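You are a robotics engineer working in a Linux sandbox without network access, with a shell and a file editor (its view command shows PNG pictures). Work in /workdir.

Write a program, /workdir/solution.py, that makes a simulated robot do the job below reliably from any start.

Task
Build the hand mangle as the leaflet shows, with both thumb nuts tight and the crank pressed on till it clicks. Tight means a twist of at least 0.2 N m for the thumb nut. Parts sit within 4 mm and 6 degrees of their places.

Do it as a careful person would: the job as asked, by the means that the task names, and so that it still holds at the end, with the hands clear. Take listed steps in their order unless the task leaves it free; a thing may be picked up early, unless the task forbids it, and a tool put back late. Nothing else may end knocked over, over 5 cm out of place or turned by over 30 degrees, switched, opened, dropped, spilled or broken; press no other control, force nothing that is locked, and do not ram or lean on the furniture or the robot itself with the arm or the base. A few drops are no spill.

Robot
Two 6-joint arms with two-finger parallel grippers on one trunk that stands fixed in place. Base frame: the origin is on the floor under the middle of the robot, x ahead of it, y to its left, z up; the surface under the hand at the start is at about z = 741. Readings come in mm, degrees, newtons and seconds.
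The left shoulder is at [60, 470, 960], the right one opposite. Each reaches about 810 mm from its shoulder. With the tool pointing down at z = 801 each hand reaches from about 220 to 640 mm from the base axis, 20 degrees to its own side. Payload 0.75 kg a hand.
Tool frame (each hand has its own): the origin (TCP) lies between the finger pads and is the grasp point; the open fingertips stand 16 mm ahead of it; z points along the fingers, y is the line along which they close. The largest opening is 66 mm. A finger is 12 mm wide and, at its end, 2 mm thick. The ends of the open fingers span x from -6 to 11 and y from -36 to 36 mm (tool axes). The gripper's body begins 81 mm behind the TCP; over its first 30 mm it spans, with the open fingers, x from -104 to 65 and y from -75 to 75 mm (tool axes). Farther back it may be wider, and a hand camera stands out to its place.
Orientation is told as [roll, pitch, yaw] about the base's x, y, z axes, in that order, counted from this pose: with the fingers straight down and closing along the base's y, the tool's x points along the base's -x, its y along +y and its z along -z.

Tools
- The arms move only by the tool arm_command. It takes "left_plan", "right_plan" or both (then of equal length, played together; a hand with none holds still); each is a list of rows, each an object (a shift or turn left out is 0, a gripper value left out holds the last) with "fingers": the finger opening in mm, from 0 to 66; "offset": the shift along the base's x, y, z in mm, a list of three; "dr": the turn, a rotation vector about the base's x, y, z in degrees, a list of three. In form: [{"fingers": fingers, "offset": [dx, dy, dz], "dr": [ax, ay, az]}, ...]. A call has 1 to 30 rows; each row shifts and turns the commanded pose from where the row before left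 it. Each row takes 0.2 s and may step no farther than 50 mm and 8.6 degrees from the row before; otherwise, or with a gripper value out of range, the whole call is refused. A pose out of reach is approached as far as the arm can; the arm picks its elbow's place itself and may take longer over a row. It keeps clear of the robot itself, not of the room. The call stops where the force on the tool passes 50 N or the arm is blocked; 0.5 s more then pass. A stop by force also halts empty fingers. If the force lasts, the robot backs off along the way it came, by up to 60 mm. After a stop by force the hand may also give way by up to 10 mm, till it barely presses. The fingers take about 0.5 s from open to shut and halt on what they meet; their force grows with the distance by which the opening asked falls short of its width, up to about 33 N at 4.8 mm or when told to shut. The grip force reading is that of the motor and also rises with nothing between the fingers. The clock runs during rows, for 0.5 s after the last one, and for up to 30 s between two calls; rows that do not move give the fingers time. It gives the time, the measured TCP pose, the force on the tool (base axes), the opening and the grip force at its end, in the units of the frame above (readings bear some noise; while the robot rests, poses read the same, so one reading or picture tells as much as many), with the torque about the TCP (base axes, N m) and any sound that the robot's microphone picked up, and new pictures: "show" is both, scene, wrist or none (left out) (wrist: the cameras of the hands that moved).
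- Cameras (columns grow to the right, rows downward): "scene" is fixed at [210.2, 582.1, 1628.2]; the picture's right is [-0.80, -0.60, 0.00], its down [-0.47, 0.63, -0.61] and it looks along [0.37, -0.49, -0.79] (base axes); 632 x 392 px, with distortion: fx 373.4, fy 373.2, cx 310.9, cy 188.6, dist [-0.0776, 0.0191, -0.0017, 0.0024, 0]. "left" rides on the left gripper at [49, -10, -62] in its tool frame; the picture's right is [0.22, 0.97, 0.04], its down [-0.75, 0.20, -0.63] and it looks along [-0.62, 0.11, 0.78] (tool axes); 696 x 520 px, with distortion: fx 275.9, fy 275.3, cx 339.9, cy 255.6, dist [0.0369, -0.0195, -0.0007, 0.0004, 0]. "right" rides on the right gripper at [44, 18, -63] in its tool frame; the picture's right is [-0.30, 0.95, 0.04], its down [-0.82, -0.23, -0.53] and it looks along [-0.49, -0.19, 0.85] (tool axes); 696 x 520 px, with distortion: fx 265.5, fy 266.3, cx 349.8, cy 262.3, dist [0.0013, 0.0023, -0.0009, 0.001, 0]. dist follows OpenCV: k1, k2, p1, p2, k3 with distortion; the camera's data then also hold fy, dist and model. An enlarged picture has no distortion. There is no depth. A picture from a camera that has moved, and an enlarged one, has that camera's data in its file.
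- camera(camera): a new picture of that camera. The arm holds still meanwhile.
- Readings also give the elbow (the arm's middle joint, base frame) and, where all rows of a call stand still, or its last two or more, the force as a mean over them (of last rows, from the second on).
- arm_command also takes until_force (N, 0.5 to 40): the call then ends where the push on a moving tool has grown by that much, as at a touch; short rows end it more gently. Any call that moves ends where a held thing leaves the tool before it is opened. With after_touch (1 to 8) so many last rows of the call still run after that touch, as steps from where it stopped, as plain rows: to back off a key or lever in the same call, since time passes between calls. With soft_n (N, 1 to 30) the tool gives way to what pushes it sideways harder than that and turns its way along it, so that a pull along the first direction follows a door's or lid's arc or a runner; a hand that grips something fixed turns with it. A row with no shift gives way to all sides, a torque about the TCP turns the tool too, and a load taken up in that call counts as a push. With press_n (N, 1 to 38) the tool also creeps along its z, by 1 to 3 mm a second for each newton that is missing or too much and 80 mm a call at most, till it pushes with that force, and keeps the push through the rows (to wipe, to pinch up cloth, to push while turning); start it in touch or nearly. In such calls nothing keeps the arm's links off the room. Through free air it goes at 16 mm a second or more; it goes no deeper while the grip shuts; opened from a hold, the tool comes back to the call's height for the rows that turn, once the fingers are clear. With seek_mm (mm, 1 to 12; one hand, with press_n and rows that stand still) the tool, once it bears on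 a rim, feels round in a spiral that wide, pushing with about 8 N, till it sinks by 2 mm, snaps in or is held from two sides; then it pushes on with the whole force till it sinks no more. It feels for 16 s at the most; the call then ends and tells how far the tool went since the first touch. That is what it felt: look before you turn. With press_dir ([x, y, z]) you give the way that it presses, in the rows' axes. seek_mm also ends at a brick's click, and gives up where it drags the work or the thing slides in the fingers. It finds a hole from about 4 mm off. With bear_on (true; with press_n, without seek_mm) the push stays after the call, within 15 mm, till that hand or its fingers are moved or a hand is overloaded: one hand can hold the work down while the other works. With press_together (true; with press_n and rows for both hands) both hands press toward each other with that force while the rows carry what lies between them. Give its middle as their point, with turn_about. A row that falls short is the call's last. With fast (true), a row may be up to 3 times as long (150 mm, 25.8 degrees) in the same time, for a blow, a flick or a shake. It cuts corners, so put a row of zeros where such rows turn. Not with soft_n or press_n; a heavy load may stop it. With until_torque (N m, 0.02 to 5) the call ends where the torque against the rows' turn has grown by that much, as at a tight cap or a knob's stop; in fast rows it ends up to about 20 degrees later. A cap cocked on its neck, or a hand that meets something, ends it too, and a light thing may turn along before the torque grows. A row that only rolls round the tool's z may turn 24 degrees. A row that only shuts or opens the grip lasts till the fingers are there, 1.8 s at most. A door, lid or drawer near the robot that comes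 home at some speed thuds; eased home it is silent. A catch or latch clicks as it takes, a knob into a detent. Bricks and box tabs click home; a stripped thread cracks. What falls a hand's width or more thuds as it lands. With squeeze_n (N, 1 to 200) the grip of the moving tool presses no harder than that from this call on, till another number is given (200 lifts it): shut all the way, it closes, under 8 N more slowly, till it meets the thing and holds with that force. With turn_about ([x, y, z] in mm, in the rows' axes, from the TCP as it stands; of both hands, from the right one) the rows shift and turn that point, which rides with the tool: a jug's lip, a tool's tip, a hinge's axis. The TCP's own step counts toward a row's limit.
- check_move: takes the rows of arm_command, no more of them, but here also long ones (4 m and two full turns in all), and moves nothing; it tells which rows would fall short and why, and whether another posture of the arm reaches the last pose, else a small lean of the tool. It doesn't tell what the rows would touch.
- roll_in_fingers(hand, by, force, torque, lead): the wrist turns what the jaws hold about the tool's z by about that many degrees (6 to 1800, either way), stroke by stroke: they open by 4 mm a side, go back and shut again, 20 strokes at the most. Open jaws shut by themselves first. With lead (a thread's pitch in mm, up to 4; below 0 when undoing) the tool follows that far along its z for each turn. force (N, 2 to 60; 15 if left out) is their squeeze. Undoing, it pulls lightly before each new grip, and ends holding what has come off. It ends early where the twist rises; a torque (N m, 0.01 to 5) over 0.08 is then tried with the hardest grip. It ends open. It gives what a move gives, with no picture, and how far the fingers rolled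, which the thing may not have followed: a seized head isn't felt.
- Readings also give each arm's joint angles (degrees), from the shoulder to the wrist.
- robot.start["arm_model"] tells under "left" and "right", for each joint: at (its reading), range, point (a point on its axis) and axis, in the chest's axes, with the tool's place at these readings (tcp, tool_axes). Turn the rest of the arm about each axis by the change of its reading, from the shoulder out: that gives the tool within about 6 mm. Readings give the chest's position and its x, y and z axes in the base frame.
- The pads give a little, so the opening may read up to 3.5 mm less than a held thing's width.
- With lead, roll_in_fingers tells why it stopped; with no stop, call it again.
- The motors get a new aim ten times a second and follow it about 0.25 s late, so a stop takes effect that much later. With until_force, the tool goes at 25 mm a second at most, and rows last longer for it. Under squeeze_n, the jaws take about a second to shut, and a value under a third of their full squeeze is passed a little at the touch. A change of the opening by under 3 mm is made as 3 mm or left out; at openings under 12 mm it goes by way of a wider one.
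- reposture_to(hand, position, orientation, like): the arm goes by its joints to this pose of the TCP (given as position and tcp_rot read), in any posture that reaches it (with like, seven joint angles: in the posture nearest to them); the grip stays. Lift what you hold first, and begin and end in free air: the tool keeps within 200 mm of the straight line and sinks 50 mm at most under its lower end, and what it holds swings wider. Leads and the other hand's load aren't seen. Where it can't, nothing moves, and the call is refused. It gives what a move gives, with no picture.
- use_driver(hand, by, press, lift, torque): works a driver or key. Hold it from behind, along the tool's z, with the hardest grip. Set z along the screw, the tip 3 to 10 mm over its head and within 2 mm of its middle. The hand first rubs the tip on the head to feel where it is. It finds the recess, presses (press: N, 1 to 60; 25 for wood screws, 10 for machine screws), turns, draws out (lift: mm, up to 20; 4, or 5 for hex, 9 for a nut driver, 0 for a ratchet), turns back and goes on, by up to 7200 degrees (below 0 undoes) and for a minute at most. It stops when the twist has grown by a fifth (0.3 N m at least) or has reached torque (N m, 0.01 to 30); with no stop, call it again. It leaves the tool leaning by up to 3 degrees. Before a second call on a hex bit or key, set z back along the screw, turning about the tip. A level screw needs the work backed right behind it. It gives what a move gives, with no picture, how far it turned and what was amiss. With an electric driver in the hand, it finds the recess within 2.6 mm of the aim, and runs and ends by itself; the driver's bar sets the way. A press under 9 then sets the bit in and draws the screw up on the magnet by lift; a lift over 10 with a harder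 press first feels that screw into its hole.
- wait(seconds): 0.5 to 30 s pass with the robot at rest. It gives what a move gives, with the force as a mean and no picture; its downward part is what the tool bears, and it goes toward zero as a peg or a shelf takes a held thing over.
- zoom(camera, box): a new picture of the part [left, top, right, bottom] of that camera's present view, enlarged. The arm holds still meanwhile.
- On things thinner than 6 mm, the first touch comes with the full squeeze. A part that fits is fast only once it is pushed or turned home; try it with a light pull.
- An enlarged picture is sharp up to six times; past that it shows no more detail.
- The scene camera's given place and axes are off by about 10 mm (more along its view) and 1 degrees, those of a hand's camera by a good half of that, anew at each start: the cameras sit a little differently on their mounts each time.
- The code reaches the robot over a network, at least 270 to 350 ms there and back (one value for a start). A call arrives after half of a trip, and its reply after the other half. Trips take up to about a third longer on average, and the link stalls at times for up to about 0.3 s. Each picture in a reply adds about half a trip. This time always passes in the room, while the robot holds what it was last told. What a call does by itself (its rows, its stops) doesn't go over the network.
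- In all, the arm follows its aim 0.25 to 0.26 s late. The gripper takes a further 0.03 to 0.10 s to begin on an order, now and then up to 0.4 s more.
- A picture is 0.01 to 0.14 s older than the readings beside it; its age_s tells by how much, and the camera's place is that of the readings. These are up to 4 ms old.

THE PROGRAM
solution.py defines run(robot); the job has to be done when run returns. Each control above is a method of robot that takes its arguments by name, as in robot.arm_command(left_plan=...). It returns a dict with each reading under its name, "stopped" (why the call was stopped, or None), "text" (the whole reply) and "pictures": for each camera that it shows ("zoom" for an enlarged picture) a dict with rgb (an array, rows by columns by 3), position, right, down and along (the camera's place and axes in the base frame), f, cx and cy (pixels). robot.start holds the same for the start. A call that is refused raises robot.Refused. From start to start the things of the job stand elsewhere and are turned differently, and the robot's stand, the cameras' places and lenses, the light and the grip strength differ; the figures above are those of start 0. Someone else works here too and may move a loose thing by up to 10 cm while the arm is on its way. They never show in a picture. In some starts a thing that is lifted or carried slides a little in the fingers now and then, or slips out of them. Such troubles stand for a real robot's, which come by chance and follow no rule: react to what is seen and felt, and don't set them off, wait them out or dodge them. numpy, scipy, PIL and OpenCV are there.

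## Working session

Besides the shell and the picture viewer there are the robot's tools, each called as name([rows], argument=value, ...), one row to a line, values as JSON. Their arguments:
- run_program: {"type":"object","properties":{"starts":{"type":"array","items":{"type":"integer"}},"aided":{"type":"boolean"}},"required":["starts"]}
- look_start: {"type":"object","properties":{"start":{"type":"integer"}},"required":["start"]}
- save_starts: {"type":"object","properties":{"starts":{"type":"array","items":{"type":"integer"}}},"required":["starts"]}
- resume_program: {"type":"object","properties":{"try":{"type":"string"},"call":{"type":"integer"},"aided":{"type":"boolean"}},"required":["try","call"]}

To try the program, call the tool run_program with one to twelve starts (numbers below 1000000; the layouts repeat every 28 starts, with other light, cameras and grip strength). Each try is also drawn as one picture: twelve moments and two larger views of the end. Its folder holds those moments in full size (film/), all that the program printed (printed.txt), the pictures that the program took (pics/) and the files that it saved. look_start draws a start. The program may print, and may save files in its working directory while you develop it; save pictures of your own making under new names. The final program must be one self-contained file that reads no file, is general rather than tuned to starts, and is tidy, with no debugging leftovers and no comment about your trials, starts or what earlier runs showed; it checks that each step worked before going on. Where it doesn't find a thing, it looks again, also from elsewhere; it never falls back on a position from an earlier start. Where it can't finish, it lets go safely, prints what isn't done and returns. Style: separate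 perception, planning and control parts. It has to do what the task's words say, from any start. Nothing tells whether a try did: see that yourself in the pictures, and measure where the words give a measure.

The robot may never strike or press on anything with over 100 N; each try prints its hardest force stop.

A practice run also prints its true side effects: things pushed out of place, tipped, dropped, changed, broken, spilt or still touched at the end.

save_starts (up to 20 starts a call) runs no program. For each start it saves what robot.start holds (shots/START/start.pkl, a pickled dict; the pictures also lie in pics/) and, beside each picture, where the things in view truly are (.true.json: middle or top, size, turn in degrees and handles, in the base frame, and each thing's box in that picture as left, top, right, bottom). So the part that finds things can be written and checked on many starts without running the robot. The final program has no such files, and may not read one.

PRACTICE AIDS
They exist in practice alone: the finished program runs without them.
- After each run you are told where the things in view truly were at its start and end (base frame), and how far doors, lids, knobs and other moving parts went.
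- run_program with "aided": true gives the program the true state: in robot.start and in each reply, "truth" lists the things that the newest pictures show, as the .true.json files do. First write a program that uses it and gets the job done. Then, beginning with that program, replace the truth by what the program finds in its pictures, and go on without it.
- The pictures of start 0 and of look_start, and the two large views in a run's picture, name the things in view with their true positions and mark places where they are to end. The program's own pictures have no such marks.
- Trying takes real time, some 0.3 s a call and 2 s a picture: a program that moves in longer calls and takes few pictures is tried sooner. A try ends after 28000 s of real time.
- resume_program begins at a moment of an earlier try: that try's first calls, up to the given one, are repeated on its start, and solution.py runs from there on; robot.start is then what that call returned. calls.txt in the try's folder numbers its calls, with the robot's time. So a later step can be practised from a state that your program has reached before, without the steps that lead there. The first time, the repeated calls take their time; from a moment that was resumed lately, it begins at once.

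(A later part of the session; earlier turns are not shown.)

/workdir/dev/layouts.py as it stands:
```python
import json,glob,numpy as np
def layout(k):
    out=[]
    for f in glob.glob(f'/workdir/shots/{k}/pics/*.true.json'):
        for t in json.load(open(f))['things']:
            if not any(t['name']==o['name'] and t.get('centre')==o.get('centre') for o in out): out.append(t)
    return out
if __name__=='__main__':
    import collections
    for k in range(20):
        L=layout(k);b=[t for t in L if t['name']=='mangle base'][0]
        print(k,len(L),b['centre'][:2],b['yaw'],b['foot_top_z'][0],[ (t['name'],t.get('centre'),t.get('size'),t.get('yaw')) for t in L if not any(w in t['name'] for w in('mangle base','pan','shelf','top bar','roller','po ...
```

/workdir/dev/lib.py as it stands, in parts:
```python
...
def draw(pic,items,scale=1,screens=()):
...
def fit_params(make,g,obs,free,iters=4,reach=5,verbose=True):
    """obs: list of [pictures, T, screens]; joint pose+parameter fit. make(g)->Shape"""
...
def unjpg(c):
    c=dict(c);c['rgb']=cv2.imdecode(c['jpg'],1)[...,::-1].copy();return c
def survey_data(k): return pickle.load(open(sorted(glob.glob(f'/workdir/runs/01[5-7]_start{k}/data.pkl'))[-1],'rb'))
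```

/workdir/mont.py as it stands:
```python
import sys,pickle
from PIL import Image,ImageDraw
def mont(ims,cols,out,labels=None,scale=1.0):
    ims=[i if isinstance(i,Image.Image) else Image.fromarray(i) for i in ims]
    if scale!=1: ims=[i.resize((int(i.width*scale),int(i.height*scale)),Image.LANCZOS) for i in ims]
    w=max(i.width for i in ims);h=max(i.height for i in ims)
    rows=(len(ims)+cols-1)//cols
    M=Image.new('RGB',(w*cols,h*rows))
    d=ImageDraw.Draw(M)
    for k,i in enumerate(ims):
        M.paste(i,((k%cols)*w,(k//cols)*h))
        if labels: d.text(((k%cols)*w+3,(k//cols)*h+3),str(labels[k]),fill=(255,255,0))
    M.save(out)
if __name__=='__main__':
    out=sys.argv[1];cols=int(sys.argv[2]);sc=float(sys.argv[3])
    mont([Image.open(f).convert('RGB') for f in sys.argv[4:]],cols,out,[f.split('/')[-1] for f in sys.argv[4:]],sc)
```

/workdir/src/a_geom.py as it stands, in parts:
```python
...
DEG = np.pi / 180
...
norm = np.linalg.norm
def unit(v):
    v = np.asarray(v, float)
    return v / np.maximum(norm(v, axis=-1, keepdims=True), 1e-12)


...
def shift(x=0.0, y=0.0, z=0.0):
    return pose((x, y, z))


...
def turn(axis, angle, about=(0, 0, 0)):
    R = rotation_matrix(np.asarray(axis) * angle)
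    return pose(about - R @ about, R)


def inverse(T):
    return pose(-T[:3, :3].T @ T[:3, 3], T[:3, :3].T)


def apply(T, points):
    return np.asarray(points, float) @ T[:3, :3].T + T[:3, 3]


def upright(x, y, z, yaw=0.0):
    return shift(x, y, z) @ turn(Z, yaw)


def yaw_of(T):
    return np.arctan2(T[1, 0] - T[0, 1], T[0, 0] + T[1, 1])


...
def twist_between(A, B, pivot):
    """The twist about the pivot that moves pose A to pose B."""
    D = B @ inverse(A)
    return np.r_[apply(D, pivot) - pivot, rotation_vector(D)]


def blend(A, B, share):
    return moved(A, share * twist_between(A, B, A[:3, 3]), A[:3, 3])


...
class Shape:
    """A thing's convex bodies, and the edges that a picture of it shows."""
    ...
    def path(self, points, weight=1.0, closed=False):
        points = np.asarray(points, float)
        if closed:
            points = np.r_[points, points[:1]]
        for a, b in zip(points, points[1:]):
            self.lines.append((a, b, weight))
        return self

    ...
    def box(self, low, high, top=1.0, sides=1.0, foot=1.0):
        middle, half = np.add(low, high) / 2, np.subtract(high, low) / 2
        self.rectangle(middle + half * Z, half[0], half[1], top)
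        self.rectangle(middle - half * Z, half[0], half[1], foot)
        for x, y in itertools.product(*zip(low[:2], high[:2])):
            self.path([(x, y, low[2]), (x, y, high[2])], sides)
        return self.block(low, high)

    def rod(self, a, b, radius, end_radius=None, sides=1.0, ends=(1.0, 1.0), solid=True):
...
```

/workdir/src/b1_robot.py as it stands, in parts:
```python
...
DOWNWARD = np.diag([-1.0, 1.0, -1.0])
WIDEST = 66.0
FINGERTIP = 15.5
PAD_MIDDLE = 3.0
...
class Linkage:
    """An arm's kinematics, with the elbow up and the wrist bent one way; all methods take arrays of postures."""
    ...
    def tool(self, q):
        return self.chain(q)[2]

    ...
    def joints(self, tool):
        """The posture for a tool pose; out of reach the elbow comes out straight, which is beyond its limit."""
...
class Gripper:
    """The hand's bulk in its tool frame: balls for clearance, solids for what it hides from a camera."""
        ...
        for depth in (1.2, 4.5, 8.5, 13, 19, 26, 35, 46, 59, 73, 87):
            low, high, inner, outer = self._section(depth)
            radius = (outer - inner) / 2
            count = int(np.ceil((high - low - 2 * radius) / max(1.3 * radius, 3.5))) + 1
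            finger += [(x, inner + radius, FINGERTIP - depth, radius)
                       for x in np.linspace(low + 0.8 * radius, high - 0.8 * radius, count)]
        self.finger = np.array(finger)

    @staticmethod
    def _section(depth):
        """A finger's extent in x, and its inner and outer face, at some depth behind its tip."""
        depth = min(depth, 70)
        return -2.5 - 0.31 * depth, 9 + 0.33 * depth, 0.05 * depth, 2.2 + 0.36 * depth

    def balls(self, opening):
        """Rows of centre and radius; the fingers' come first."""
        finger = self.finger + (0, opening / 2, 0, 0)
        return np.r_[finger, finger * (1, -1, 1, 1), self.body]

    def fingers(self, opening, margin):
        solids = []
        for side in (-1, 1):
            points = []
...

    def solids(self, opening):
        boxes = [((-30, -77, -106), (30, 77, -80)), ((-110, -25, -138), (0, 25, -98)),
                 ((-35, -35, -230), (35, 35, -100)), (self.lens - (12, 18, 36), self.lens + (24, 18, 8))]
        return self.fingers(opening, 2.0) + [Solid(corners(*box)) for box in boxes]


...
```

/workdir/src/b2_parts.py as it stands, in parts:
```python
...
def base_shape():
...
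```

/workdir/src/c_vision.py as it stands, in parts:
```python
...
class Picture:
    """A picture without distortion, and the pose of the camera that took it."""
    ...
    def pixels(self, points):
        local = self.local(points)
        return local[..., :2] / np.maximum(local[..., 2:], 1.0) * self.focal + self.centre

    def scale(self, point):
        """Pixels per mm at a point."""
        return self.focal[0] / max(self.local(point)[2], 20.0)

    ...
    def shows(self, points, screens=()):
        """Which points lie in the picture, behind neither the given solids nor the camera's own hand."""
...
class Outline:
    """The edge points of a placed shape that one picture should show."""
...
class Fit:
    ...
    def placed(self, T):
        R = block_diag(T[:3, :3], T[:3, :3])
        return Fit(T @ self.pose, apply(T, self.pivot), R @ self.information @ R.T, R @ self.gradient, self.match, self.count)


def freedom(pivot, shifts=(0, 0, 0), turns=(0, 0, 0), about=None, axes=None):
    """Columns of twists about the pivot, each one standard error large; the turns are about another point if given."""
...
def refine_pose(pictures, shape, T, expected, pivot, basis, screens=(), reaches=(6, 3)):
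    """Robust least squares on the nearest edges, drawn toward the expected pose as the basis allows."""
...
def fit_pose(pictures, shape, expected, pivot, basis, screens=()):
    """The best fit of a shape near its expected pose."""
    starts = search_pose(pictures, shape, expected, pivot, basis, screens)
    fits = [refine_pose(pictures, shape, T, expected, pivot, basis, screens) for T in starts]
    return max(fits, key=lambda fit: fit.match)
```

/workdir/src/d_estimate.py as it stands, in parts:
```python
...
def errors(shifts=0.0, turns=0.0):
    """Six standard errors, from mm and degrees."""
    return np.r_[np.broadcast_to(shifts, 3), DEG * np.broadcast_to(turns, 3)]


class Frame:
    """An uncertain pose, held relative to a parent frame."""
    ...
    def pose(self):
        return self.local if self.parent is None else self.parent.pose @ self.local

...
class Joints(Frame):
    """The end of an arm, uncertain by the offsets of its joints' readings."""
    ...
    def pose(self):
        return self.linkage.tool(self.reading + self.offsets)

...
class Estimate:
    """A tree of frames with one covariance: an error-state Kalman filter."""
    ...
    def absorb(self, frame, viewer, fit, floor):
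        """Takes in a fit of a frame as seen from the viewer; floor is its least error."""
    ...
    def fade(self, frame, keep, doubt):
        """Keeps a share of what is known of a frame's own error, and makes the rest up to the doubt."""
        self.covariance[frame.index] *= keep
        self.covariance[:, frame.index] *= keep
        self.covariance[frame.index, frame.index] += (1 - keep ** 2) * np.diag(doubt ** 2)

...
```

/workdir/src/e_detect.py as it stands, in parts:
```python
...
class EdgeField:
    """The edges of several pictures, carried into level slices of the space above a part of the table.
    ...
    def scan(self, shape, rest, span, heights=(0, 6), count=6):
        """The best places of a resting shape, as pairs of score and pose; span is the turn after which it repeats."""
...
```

```bash
cd /workdir && python - <<'E'
s=open('src/b1_robot.py').read()
s=s.replace("FINGERTIP = 15.5","FINGERTIP = 16.0")
s=s.replace('''    def solids(self, opening):''','''    @staticmethod
    def outline(opening):
        """The edges of the fingers that the hand's camera sees against the room."""
        edge = np.array([(12.7, 12.4, -24), (7.7, 2.3, 0), (7.7, 0, 0), (-2, 0, 0), (-18.1, 4.4, -45)]) + (0, opening / 2, FINGERTIP)
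        return Shape().path(edge).path(edge * (1, -1, 1))

    def solids(self, opening):''')
open('src/b1_robot.py','w').write(s)
E
cat > src/e2_hand.py <<'E'
def tool_reading(reply, name):
    return pose(reply[name + '_position'], Rotation.from_euler('xyz', reply[name + '_tcp_rot'], degrees=True).as_matrix() @ DOWNWARD)


def camera_reading(data):
    return pose(data['position'], Rotation.from_matrix(np.transpose([data['right'], data['down'], data['along']])).as_matrix())


class Hand:
    """Where a hand and its camera truly are, given the readings of its arm."""

    WOBBLE = errors(0.8, 0.15)

    def __init__(self, name, start, estimate):
        self.name, self.estimate = name, estimate
        self.linkage = Linkage(np.add(start['arm_model'][name]['point'][1], start['chest position']))
        reading = tool_reading(start, name)
        self.mount = inverse(reading) @ camera_reading(start['pictures'][name])
        self.joints = estimate.add(Joints(self.linkage, self.linkage.joints(reading)), np.array([1.5, 2, 2, 3, 3, 3]) * DEG)
        self.tool = estimate.add(Frame(self.joints, np.eye(4)), self.WOBBLE)
        self.camera = estimate.add(Frame(self.tool, self.mount), errors((4, 4, 7), 0.45))
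        self.gripper = Gripper(self.mount)
        self.opening = start[name + '_gripper_width']
        self.held = None

    def follow(self, reading):
        """Takes in a new reading of the posture."""
        keep = np.exp(-norm(reading - self.joints.reading) / (40 * DEG))
        self.estimate.fade(self.tool, keep, self.WOBBLE)
        self.tool.local = blend(np.eye(4), self.tool.local, keep)
        self.joints.reading = reading

    def posture(self, tool):
        """The reading at which the tool truly has this pose."""
        return self.linkage.joints(tool @ inverse(self.tool.local)) - self.joints.offsets

    def tool_at(self, reading):
        return self.linkage.tool(reading + self.joints.offsets) @ self.tool.local
E
cd dev && cat > cal2.py <<'E'
from lib import *
from layouts import layout
BS=base_shape()
def calibrate(k,verbose=True):
    D=survey_data(k);s=D['start'];b=layout(k)[0]
    E=Estimate();H={h:Hand(h,s,E) for h in('left','right')}
    shots=[]
    for h,hand in H.items():
        cs=[unjpg(cs[0]) for hh,cs in D['log'][1:] if hh==h]
        p=Picture(dict(cs[0],rgb=np.mean([x['rgb'] for x in cs],0).astype(np.uint8)),hand.camera.pose)
        T=hand.tool.pose;pv=T[:3,3]
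        f=fit_pose([p],Gripper.outline(66),T,pv,E.freedom(hand.tool,hand.camera,pv))
        E.absorb(hand.tool,hand.camera,f,errors(.15,.25))
        if f.match<.85: print('finger',f.match)
        scr=[x.placed(inverse(hand.camera.local)) for x in hand.gripper.fingers(66,1)]
        for c in cs: shots.append([hand,hand.linkage.joints(camera_reading(c)@inverse(hand.mount)),Picture(c,None,scr),None])
    for sh in shots:
        hand,q,p,_=sh;hand.follow(q);p.camera=hand.camera.pose
        sc,T=EdgeField([p],(150,-480),(900,400),741,5).scan(BS,np.eye(4),2*np.pi,(0,),1)[0]
        f=fit_pose([p],BS,T,T[:3,3],freedom(T[:3,3],10,3))
        if f.match>.55: sh[3]=f.placed(inverse(p.camera));T0=f.pose
        p._responses.clear()
    table=E.add(Frame(None,shift(z=741)),errors((0,0,10),(.1,.1,0)))
    base=E.add(Frame(table,upright(*T0[:2,3],0,yaw_of(T0))),errors((40,40,0),(0,0,8)))
    P0=E.covariance.copy()
    for it in range(3):
        E.covariance=P0.copy();res=[]
        for sh in shots:
            hand,q,p,f=sh;hand.follow(q);p.camera=hand.camera.pose
            if it==2:
                pv=base.pose[:3,3]
                f=refine_pose([p],BS,base.pose,base.pose,pv,freedom(pv,4,1));f=sh[3]=f.placed(inverse(p.camera)) if f.match>.5 and f.count>60 else None
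            if f is None: continue
            f=f.placed(p.camera)
            res.append(twist_between(base.pose,f.pose,f.pivot)*[1,1,1,57.3,57.3,57.3])
            E.absorb(base,hand.camera,f,errors(.3,.1));p.camera=hand.camera.pose
    # final residuals
    res=[]
    for hand,q,p,f in shots:
        hand.follow(q);hand.tool.local=np.eye(4);p.camera=hand.camera.pose
        if f: f=f.placed(p.camera);res.append(twist_between(base.pose,f.pose,f.pivot)*[1,1,1,57.3,57.3,57.3])
    if verbose:
        print(k,len(res),'base err',base.pose[:3,3]-np.r_[b['centre'][:2],b['foot_top_z'][0]],round(yaw_of(base.pose)/DEG-b['yaw'],1),'rms',np.sqrt(np.mean(np.square(res),0)))
        sd=np.sqrt(np.diag(E.covariance))
        for hand in H.values(): print('   ',hand.joints.offsets/DEG,sd[hand.joints.index]/DEG,twist_between(hand.mount,hand.camera.local,hand.mount[:3,3])*[1,1,1,57.3,57.3,57.3])
    return E,H,shots,table,base,D
if __name__=='__main__':
    for k in (0,1,2,3,5,6,8,13,15,18):
        E,H,shots,table,base,D=calibrate(k)
        pickle.dump(dict(cams={h:[p.camera for hand,q,p,f in shots if hand.name==h] for h in H},mount={h:H[h].camera.local for h in H},off={h:H[h].joints.offsets for h in H},table=table.pose,base=base.pose),open(f'cal_{k}.pkl','wb'))
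E
time python cal2.py
```

```text
0 16 base err [-4.79  0.45  0.8 ] 0.2 rms [0.61 0.67 0.48 0.17 0.22 0.07]
    [ 1.9  -0.61  0.49 -5.1   1.48  2.17] [0.09 0.23 0.28 0.08 0.14 0.3 ] [ 3.02  0.72 -2.84  0.22 -0.42 -0.13]
    [ 0.76  0.04  0.22 -2.04  0.62  1.25] [0.1  0.2  0.23 0.07 0.13 0.28] [ 4.38 -1.02  0.4   0.14 -0.37 -0.12]
1 16 base err [ 1.23 -0.23 -2.86] -0.3 rms [0.97 1.   1.08 0.11 0.18 0.16]
    [-0.64  0.14  0.3   1.51 -1.31  0.58] [0.1  0.24 0.28 0.08 0.14 0.28] [-5.73 10.99  4.76 -0.9  -0.16  0.06]
    [ 0.14  0.6  -0.37 -0.58 -0.03  0.15] [0.1  0.21 0.25 0.08 0.13 0.29] [ 2.52  6.15 -0.97 -0.16  0.22 -0.24]
2 10 base err [ 8.29 -0.56 -1.96] -0.1 rms [1.54 4.32 1.91 0.28 0.16 0.12]
    [-0.04  2.8  -1.23  5.52 -2.87  1.15] [0.51 1.13 1.6  0.47 1.09 0.56] [ 4.91  4.61 -2.67  0.15  0.15  0.02]
    [-1.5  -0.15  0.15  3.62 -1.74  2.11] [0.41 0.26 0.24 0.08 0.13 0.32] [ 8.08 -3.33 -8.15  0.71  0.12  0.34]
3 16 base err [-6.09 -1.13 -7.29] -0.3 rms [0.83 0.76 0.82 0.15 0.25 0.14]
    [-0.67  1.11 -0.18  1.46  0.6  -1.89] [0.09 0.25 0.3  0.08 0.14 0.29] [ 3.41  5.14  1.1   0.2  -0.52  0.11]
    [ 1.24  1.01  0.03 -3.46  0.79 -0.36] [0.11 0.21 0.23 0.08 0.13 0.29] [ 0.22  4.83 -4.34 -0.52 -0.06  0.06]
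5 16 base err [ 1.28  1.34 -2.21] 0.6 rms [1.04 1.74 0.96 0.23 0.29 0.15]
    [ 0.33 -0.16  0.54 -0.74 -1.26  4.9 ] [0.09 0.23 0.28 0.08 0.14 0.29] [-2.8   0.36 -5.27 -0.12 -0.43  0.02]
    [ 0.81  0.49 -0.27 -1.95 -1.05 -0.05] [0.1  0.2  0.23 0.07 0.13 0.28] [-2.24 -3.36 -2.69 -0.38  0.22  0.37]
6 16 base err [ 5.75 -6.83 -0.91] -1.2 rms [0.46 0.73 0.55 0.17 0.15 0.06]
    [-0.4  -0.17  0.43 -0.85 -3.66  0.95] [0.09 0.23 0.28 0.08 0.14 0.29] [-6.66  6.67  7.19 -0.09 -0.27 -0.1 ]
    [-1.19 -0.18  0.4   1.14 -0.1  -2.76] [0.1  0.19 0.22 0.07 0.12 0.28] [-2.17  2.93  2.48  0.3  -0.55 -0.06]
8 16 base err [3.03 1.97 2.03] 0.1 rms [0.72 1.22 1.41 0.17 0.26 0.07]
    [ 0.03 -0.34 -0.15  0.21  0.4  -4.16] [0.09 0.24 0.3  0.08 0.13 0.29] [-2.35 -4.15 -7.57 -0.14  0.06  0.01]
    [-0.21 -0.28  0.08  0.89 -0.6  -1.32] [0.12 0.21 0.23 0.08 0.13 0.3 ] [ 5.21 -0.18 -9.18  0.17 -0.06  0.02]
13 16 base err [ 4.84 -6.26  0.54] -0.5 rms [0.66 1.67 1.12 0.15 0.41 0.09]
    [-0.27 -0.04 -0.08 -1.54 -2.56 -0.1 ] [0.1  0.24 0.29 0.08 0.15 0.31] [ 3.23  1.07 -7.99  0.13  0.25  0.19]
    [-1.02 -0.37  0.46  0.73 -0.34 -0.51] [0.1  0.21 0.24 0.08 0.13 0.29] [-3.3   2.12 -1.64  0.15 -0.58 -0.14]
15 16 base err [ 2.34 -3.46  0.46] -0.0 rms [0.44 0.68 0.57 0.15 0.16 0.08]
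    [-0.71 -0.12  0.34  0.57 -2.43 -1.03] [0.09 0.25 0.3  0.08 0.14 0.29] [-1.09  2.06  2.49 -0.25  0.    0.04]
    [-1.57 -0.22  0.08  3.16  0.36 -0.98] [0.11 0.2  0.22 0.07 0.13 0.28] [-2.1   2.02  5.17 -0.16  0.05 -0.42]
18 16 base err [ 1.94  0.84 -0.4 ] 0.4 rms [0.61 1.49 1.33 0.22 0.21 0.11]
    [ 0.36 -0.39  0.68 -0.64 -1.07  1.24] [0.09 0.2  0.24 0.08 0.13 0.28] [-1.33  2.69 -6.55  0.35  0.34 -0.24]
    [-0.79 -0.09  0.17  2.3  -0.7  -0.48] [0.09 0.2  0.23 0.08 0.13 0.28] [-3.29 -0.12 10.38  0.04 -0.03  0.15]
real	2m31.752s
user	2m39.442s
sys	0m0.970s
```

```bash
cd /workdir && sed -i 's/np.array(\[1.5, 2, 2, 3, 3, 3\]) \* DEG)/self.OFFSETS)/; s/    WOBBLE = errors(0.8, 0.15)/    OFFSETS = np.array([1.0, 0.5, 0.5, 2.7, 2.0, 2.3]) * DEG\n    WOBBLE = errors(0.8, 0.15)/' src/e2_hand.py && cd dev && python - <<'E'
s=open('cal2.py').read()
a=s.index("    for sh in shots:\n        hand,q,p,_=sh");b=s.index("    # final residuals")
s=s[:a]+'''    def sight(sh,T):
        hand,q,p,_=sh;p.camera=hand.tool_at(q)@hand.camera.local;o=Outline(p,BS,T);return len(o)*o.pitch
    best=None
    for sh in sorted(shots,key=lambda sh:-sight(sh,upright(520,-40,741,-1.57))):
        hand,q,p,_=sh
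        sc,T=EdgeField([p],(150,-480),(900,400),741,5).scan(BS,np.eye(4),2*np.pi,(0,),1)[0]
        f=fit_pose([p],BS,T,T[:3,3],freedom(T[:3,3],12,3));p._responses.clear()
        if best is None or f.match>best.match: best=f;first=sh
        if f.match>.62: break
    T0=best.pose
    table=E.add(Frame(None,shift(z=741)),errors((0,0,10),(.1,.1,0)))
    base=E.add(Frame(table,upright(*T0[:2,3],0,yaw_of(T0))),errors((40,40,0),(0,0,8)))
    first[3]=best.placed(inverse(first[2].camera))
    order=sorted(shots,key=lambda sh:(sh is not first,-sight(sh,T0)))
    P0=E.covariance.copy()
    for it in range(3):
        E.covariance=P0.copy();ms=[]
        for sh in order:
            hand,q,p,f=sh;hand.follow(q);p.camera=hand.camera.pose;pv=base.pose[:3,3]
            if it==2 or f is None:
                f=refine_pose([p],BS,base.pose,base.pose,pv,freedom(pv,4,1)) if it==2 else fit_pose([p],BS,base.pose,pv,1.3*E.freedom(base,hand.camera,pv));p._responses.clear()
                ms.append(int(f.match*100))
                f=sh[3]=f.placed(inverse(p.camera)) if f.match>.5 and f.count>60 else None
            if f is None: continue
            E.absorb(base,hand.camera,f.placed(p.camera),errors(.3,.1));p.camera=hand.camera.pose
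        if verbose and it!=1: print(ms)
'''+s[b:]
s=s.replace("        for hand in H.values(): print('   '","        for hand in []: print('   '")
open('cal2.py','w').write(s)
E
time python cal2.py
```

```text
[77, 81, 75, 80, 76, 73, 74, 79, 78, 77, 76, 69, 68, 73, 77]
[77, 78, 80, 75, 80, 76, 73, 74, 79, 78, 77, 77, 69, 67, 72, 78]
0 16 base err [-4.76  0.52  0.8 ] 0.2 rms [0.65 0.59 0.49 0.18 0.25 0.07]
[68, 76, 74, 74, 74, 74, 79, 78, 77, 78, 65, 76, 68, 74, 75]
[71, 68, 75, 73, 74, 74, 74, 79, 72, 77, 78, 66, 76, 69, 73, 74]
1 16 base err [ 2.16 -0.88 -3.54] -0.3 rms [0.88 0.95 1.45 0.21 0.17 0.16]
[79, 71, 80, 78, 79, 74, 70, 81, 76, 65, 75, 73, 76, 68, 70]
[80, 78, 71, 79, 78, 79, 75, 70, 81, 77, 65, 76, 73, 76, 69, 71]
2 16 base err [ 2.21  6.02 -1.09] 0.5 rms [0.67 0.64 0.98 0.24 0.21 0.15]
[74, 83, 83, 74, 80, 77, 80, 79, 81, 80, 77, 75, 73, 72, 75]
[72, 74, 83, 83, 74, 80, 77, 80, 80, 81, 80, 78, 75, 74, 72, 76]
3 16 base err [-6.09 -1.23 -7.49] -0.3 rms [0.89 0.76 0.76 0.14 0.21 0.15]
[75, 82, 73, 79, 83, 76, 77, 73, 77, 75, 78, 69, 77, 73, 66]
[84, 75, 82, 72, 79, 83, 76, 77, 73, 77, 76, 78, 69, 77, 72, 66]
5 16 base err [ 0.94  0.58 -0.91] 0.6 rms [0.59 0.87 0.56 0.12 0.14 0.1 ]
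[72, 83, 78, 82, 80, 75, 74, 77, 77, 78, 78, 73, 75, 67, 72]
[81, 72, 83, 78, 82, 80, 75, 74, 77, 77, 78, 78, 73, 75, 68, 72]
6 16 base err [ 5.9  -6.39 -1.37] -1.1 rms [0.5  0.58 0.64 0.16 0.18 0.07]
[76, 82, 73, 75, 80, 83, 74, 81, 76, 70, 71, 71, 76, 68, 79]
[75, 77, 82, 73, 75, 80, 82, 74, 81, 76, 71, 71, 71, 77, 70, 79]
8 16 base err [3.23 2.13 2.48] 0.0 rms [0.6  1.23 1.22 0.16 0.25 0.07]
[72, 82, 77, 79, 80, 79, 86, 79, 73, 78, 75, 87, 73, 71, 74]
[73, 71, 82, 76, 79, 81, 34, 86, 78, 74, 78, 76, 87, 74, 71, 75]
13 15 base err [ 6.05 -6.57  1.34] -0.6 rms [0.68 0.87 0.7  0.11 0.33 0.1 ]
[77, 74, 80, 75, 75, 75, 81, 80, 75, 71, 74, 64, 73, 72, 65]
[75, 76, 74, 81, 75, 75, 75, 81, 80, 76, 71, 74, 64, 75, 72, 66]
15 16 base err [ 2.45 -3.37  0.28] -0.0 rms [0.4  0.76 0.69 0.18 0.16 0.07]
[80, 78, 72, 79, 80, 75, 71, 76, 73, 85, 76, 81, 71, 75, 83]
[86, 80, 78, 72, 79, 80, 75, 71, 77, 73, 85, 76, 81, 72, 74, 84]
18 16 base err [ 2.09  0.87 -0.17] 0.4 rms [0.52 0.96 0.83 0.19 0.22 0.1 ]
real	1m35.924s
user	1m44.031s
sys	0m0.632s
```

```bash
cd /workdir/dev && cat > sv.py <<'E'
from lib import *
from layouts import layout
def load(k,zooms=False):
    D=survey_data(k);C=pickle.load(open(f'/workdir/dev/cal_{k}.pkl','rb'));ps=[]
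    for h in('left','right'):
        M=C['mount'][h];scr=[x.placed(inverse(M)) for x in Gripper(M).fingers(66,1)]
        for cs,cam in zip([cs for hh,cs in D['log'][1:] if hh==h],C['cams'][h]):
            for c in cs[:3 if zooms else 1]:
                ps.append(Picture(unjpg(c),cam,scr));ps[-1].hand=h
    return ps,C['table'][2,3],C['base']
def ortho(ps,z,lo=(100,-750),hi=(950,700),cell=1.,power=3):
    xs=np.arange(hi[0],lo[0],-cell);ys=np.arange(hi[1],lo[1],-cell)
    acc=np.zeros((len(xs),len(ys),3),np.float32);W=np.zeros((len(xs),len(ys)),np.float32)
    G=np.stack(np.meshgrid(xs,ys,indexing='ij'),-1)
    for p in ps:
        Hm=p.lens@p.camera[:3,:3].T@np.c_[-cell*Y,-cell*X,np.r_[hi,z]-p.eye]
        f=lambda im:cv2.warpPerspective(im,Hm,(len(ys),len(xs)),flags=cv2.INTER_LINEAR|cv2.WARP_INVERSE_MAP)
        m=f(np.clip(cv2.distanceTransform(p.mask,cv2.DIST_L2,3)/20,0,1))
        front=((G-p.eye[:2])@p.camera[:2,2]+(z-p.eye[2])*p.camera[2,2])>0
        d2=((G-p.eye[:2])**2).sum(-1)/(p.eye[2]-z)**2
        w=(m*front*(p.focal[0]/270)**2/(1+d2)**power/(1+d2)**power).astype(np.float32)
        acc+=f(p.rgb)*w[...,None];W+=w
    im=(acc/(W[...,None]+1e-12)).astype(np.uint8)
    return im,lambda P:np.c_[(hi[1]-np.atleast_2d(P)[:,1])/cell,(hi[0]-np.atleast_2d(P)[:,0])/cell]
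def grid(im,px,lo,hi,step=100):
    for x in range(-1000,1001,step):
        for y in range(-1000,1001,step):
            u=px([x,y])[0].astype(int);cv2.drawMarker(im,tuple(map(int,u)),(0,255,255),0,5)
    return im
if __name__=='__main__':
    ims=[]
    for k in map(int,sys.argv[1:]):
        ps,z,B=load(k);im,px=ortho(ps,z+3,cell=1.5);ims.append(grid(im,px,0,0))
    mont(ims,2,'../m.png',sys.argv[1:])
E
python sv.py 0 1 2 3 5 6
```

```text
(no output)
```

View /workdir/m.png

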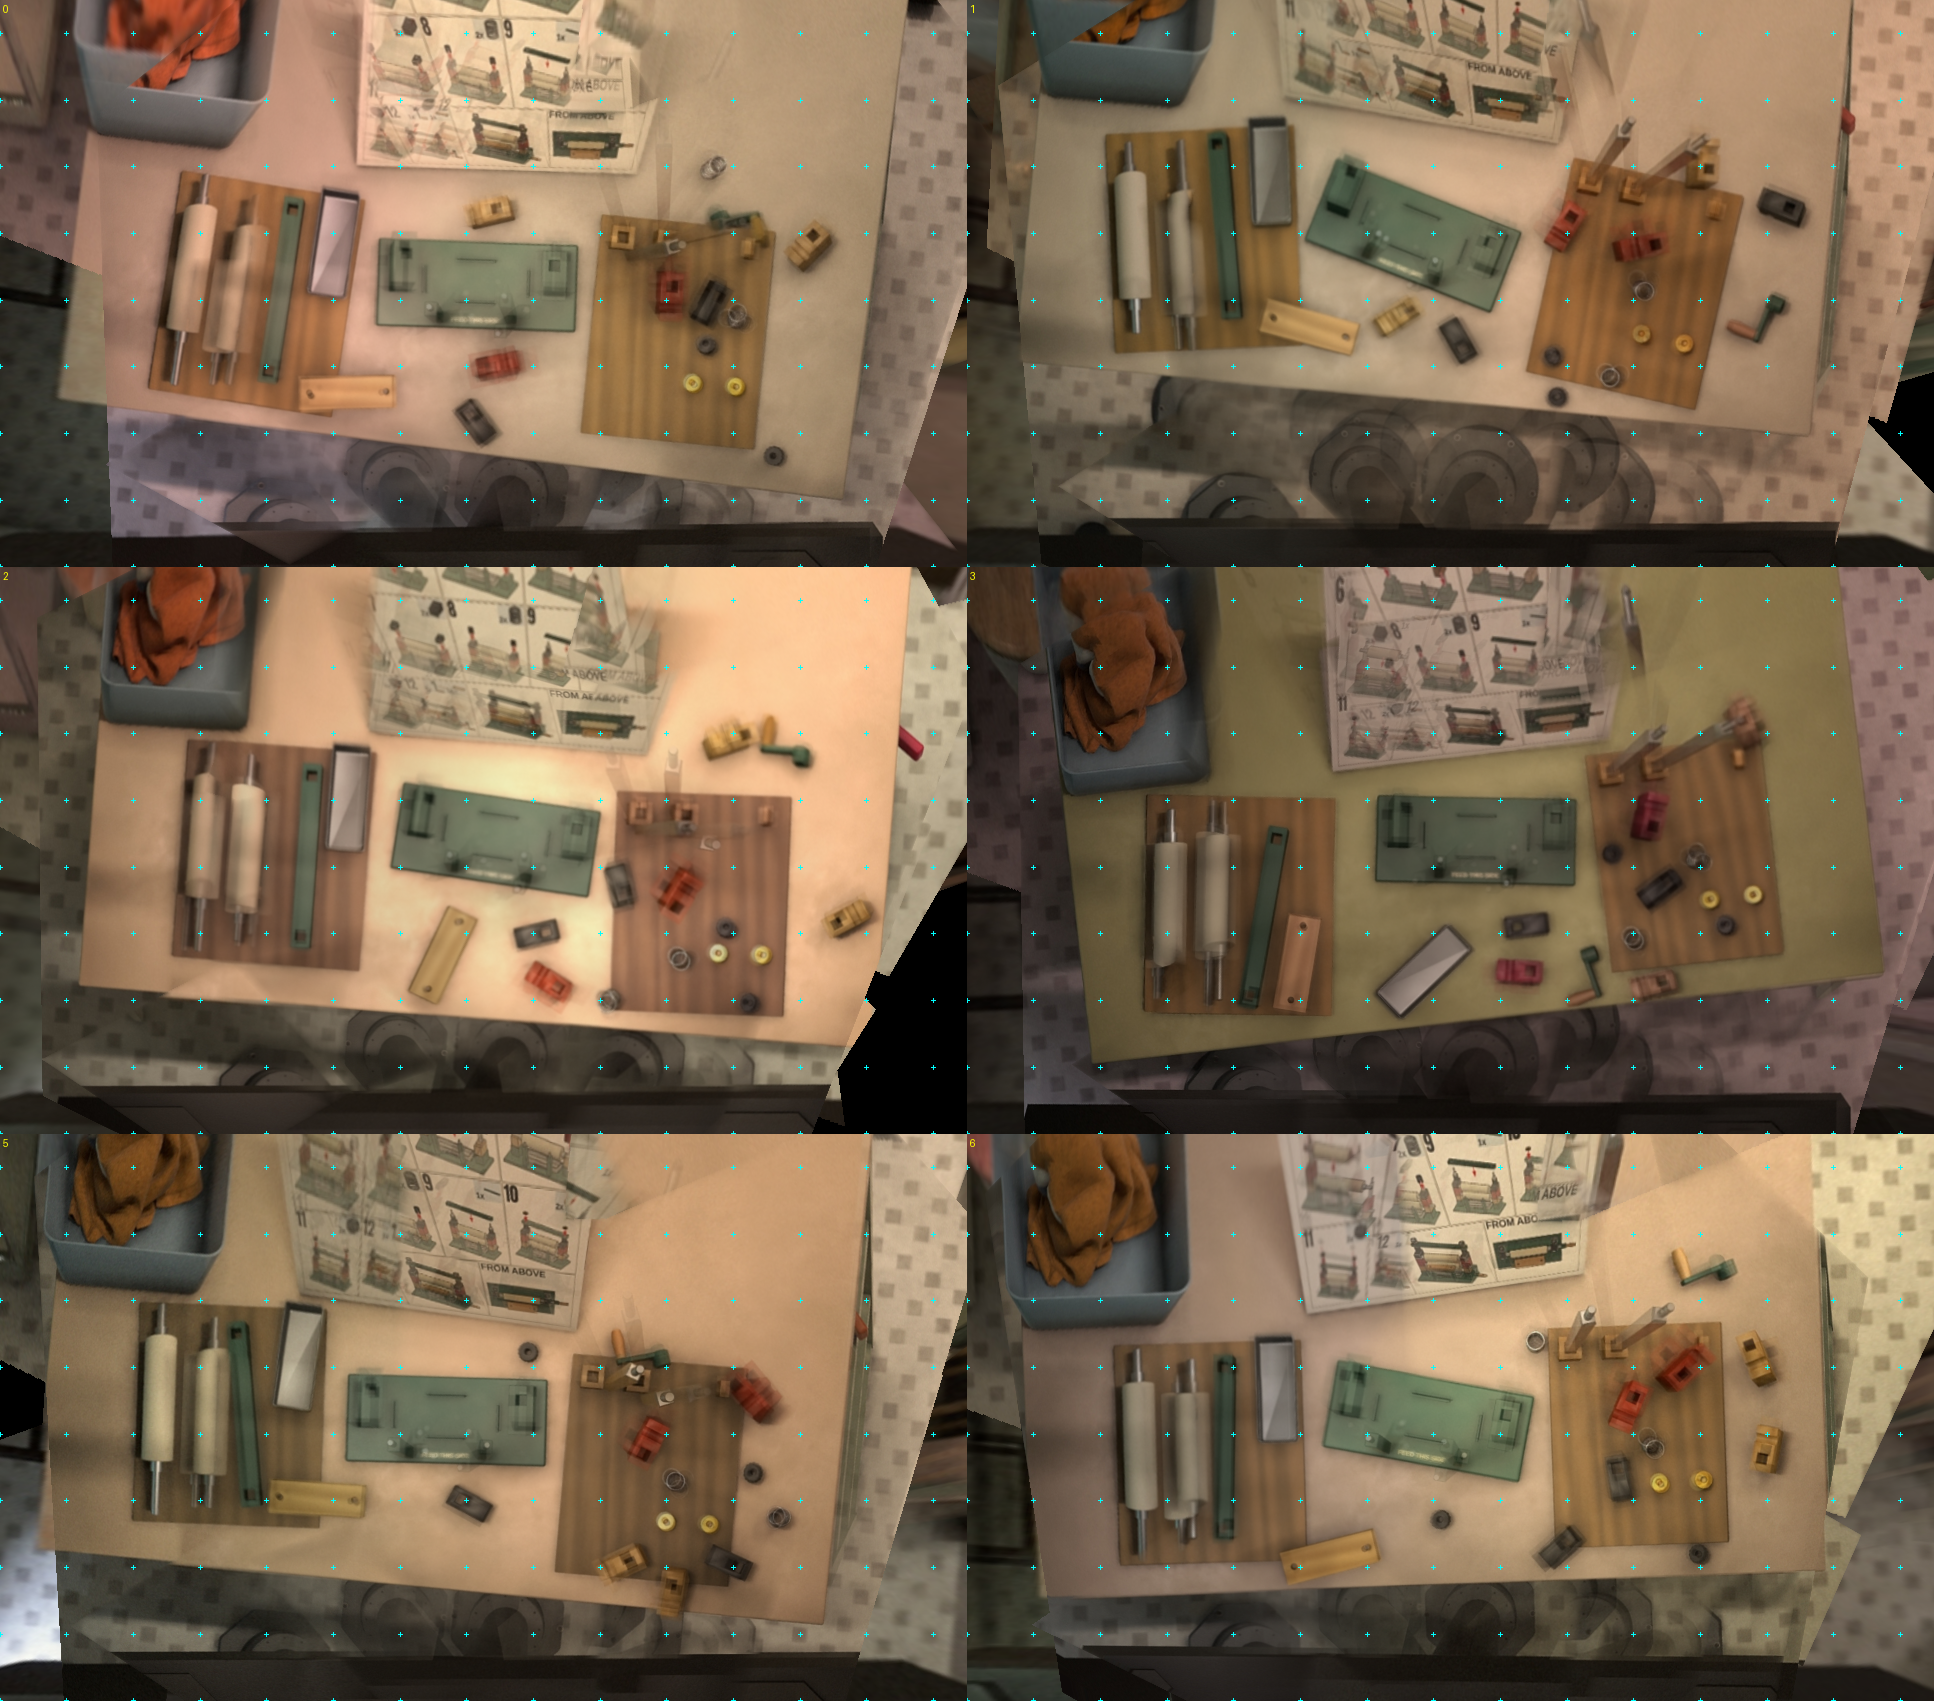

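```bash
cd /workdir/dev && cat > fx0.py <<'E'
from sv import *
KS=(0,1,2,3,5,6,8,13,15,18)
def board(g): return Shape().box((-g['w'],-g['l'],0),(g['w'],g['l'],6),1,0,1)
G={'L':dict(w=140,l=163),'R':dict(w=130,l=163)}
out={};acc={'L':[],'R':[]}
for k in KS:
    ps,z,B=load(k)
    for n,lo,hi in(('L',(200,0),(850,700)),('R',(200,-700),(850,0))):
        t=time.time();sh=board(G[n])
        c=EdgeField(ps,lo,hi,z,4).scan(sh,np.eye(4),np.pi,(0,),3);T=c[0][1]
        if np.sin(yaw_of(T))>0: T=T@turn(Z,np.pi)
        pv=T[:3,3];use=sorted(ps,key=lambda p:norm(p.eye-pv))[:7]
        f=refine_pose(use,sh,T,T,pv,freedom(pv,(4,4,2),(.3,.3,2)),reaches=(8,5,3))
        o=[use,f.pose,()];g=fit_params(board,dict(G[n]),[o],['w','l'],3,4,False);T=o[1]
        print(k,n,[round(x[0],2) for x in c],round(f.match,2),T[:3,3]-(0,0,z),round(yaw_of(T)/DEG,1),{a:round(b,1) for a,b in g.items()},round(time.time()-t,1))
        out[k,n]=T
        cams=[p.camera for p in ps]
        for p in ps: p.camera=turn(Z,-np.pi/2)@inverse(T)@p.camera
        acc[n].append([ortho(ps,zz,(-190,-160),(190,160),.7,1)[0] for zz in ((6,11) if n=='L' else (6,32))])
        for p,c in zip(ps,cams): p.camera=c
pickle.dump(out,open('boards.pkl','wb'))
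ims=[]
for n in acc:
    for im in np.median(acc[n],0).astype(np.uint8):
        px=ortho(ps[:1],0,(-190,-160),(190,160),.7)[1];ims.append(grid(im.copy(),px,0,0,50))
mont(ims,4,'../m.png')
E
python fx0.py
```

```text
0 L [0.86, 0.6, 0.59] 0.65 [507.79 316.44   1.2 ] -98.9 {'w': np.float64(140.1), 'l': np.float64(163.4)} 1.0
0 R [0.86, 0.68, 0.54] 0.69 [ 452.54 -315.85   -3.73] -95.5 {'w': np.float64(130.2), 'l': np.float64(165.2)} 0.6
1 L [0.86, 0.7, 0.61] 0.58 [590.93 345.62  -4.06] -87.5 {'w': np.float64(140.7), 'l': np.float64(165.1)} 1.0
1 R [0.83, 0.55, 0.55] 0.7 [ 525.75 -300.77   -3.74] -102.7 {'w': np.float64(130.6), 'l': np.float64(165.8)} 0.6
2 L [0.9, 0.83, 0.66] 0.65 [519.29 289.51  -5.45] -94.3 {'w': np.float64(140.8), 'l': np.float64(165.5)} 1.0
2 R [0.89, 0.58, 0.58] 0.64 [ 446.13 -350.07   -4.69] -92.1 {'w': np.float64(130.7), 'l': np.float64(165.8)} 0.6
3 L [0.8, 0.73, 0.58] 0.61 [443.84 291.18  -8.36] -90.9 {'w': np.float64(140.5), 'l': np.float64(165.7)} 1.0
3 R [0.76, 0.66, 0.55] 0.67 [ 520.3 -376.8   -9.1] -83.4 {'w': np.float64(130.6), 'l': np.float64(165.8)} 0.6
5 L [0.86, 0.57, 0.56] 0.69 [528.34 356.42  -3.09] -92.1 {'w': np.float64(140.2), 'l': np.float64(164.3)} 1.0
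5 R [0.7, 0.61, 0.46] 0.65 [ 446.58 -275.22   -5.25] -94.9 {'w': np.float64(130.6), 'l': np.float64(165.4)} 0.7
6 L [0.87, 0.62, 0.56] 0.7 [470.42 335.59  -0.31] -88.4 {'w': np.float64(141.1), 'l': np.float64(163.7)} 1.0
6 R [0.79, 0.7, 0.52] 0.68 [ 498.31 -305.95   -0.84] -88.0 {'w': np.float64(130.2), 'l': np.float64(165.1)} 0.6
8 L [0.78, 0.58, 0.56] 0.54 [538.56 189.67   0.57] -99.5 {'w': np.float64(140.5), 'l': np.float64(165.2)} 1.0
8 R [0.75, 0.69, 0.55] 0.51 [ 398.41 -437.61   -3.37] -110.3 {'w': np.float64(131.0), 'l': np.float64(166.2)} 0.6
13 L [0.87, 0.62, 0.56] 0.66 [611.29 357.36  -0.03] -103.4 {'w': np.float64(140.5), 'l': np.float64(164.5)} 1.0
13 R [0.86, 0.69, 0.56] 0.67 [ 447.48 -256.58   -4.08] -104.3 {'w': np.float64(130.7), 'l': np.float64(165.7)} 0.6
15 L [0.88, 0.68, 0.64] 0.64 [432.87 277.04  -3.45] -74.5 {'w': np.float64(140.1), 'l': np.float64(165.2)} 1.0
15 R [0.85, 0.61, 0.58] 0.7 [ 507.9  -355.82   -2.42] -75.9 {'w': np.float64(130.0), 'l': np.float64(165.4)} 0.6
18 L [0.8, 0.54, 0.53] 0.62 [413.02 381.91  -1.84] -81.9 {'w': np.float64(140.2), 'l': np.float64(165.3)} 1.0
18 R [0.87, 0.68, 0.56] 0.7 [ 454.89 -268.17   -1.79] -86.7 {'w': np.float64(130.2), 'l': np.float64(165.0)} 0.6
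```

View /workdir/m.png

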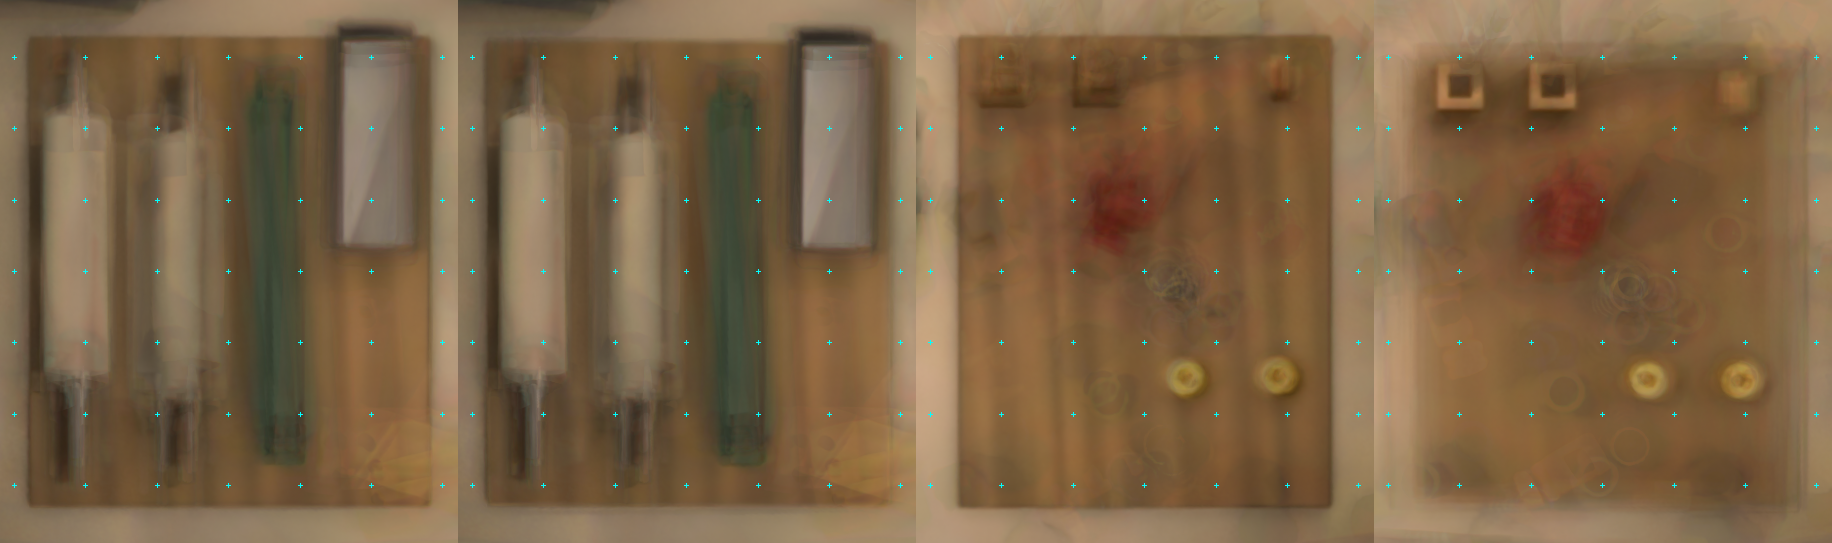

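```bash
cd /workdir/dev && cat >> sv.py <<'E'
def crop(p,centre,half,items=(),size=300):
    u=p.pixels(centre);r=half*p.scale(centre);s=size/2/r
    q=Picture.__new__(Picture);q.__dict__.update(camera=p.camera,screens=p.screens,border=0,focal=p.focal*s,centre=(p.centre-u)*s+size/2,size=np.array([size,size]))
    q.rgb=cv2.warpAffine(p.rgb,np.array([[s,0,size/2-s*u[0]],[0,s,size/2-s*u[1]]]),(size,size),flags=cv2.INTER_CUBIC)
    return draw(q,items)
E
python - <<'E'
s=open('/workdir/dev/sv.py').read()
a=s.index("if __name__");b=s.index("def crop")
open('/workdir/dev/sv.py','w').write(s[:a]+s[b:]+s[a:b])
E
cat > fx1.py <<'E'
from sv import *
BD=pickle.load(open('boards.pkl','rb'));ims=[]
R=Shape()
for x in(-100,-35): R.box((x-16,114,6),(x+16,146,32))
R.box((85,120,6),(105,140,26))
for x in(30,95): R.rod((x,-75,6),(x,-75,14),7)
L=Shape()
for k in (2,1):
    ps,z,B=load(k,True)
    for n,c,sh in(('R',(95,130,15),R),('R',(30,-75,10),R),('L',(-70,10,10),L)):
        T=BD[k,n];T=upright(*T[:2,3],z,yaw_of(T));c=apply(T,c)
        use=[p for p in ps if p.shows([c])[0] and np.all(np.abs(p.pixels(c)-p.size/2)<p.size/2-30)]
        use.sort(key=lambda p:-p.scale(c)*norm(unit(p.eye-c)[:2])**(1 if n=='R' else 0))
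        ims+=[crop(p,c,30 if n=='R' else 100,[(sh,T)]) for p in (use*6)[:6]]
mont(ims,6,'../m.png')
E
python fx1.py
```

```text
(no output)
```

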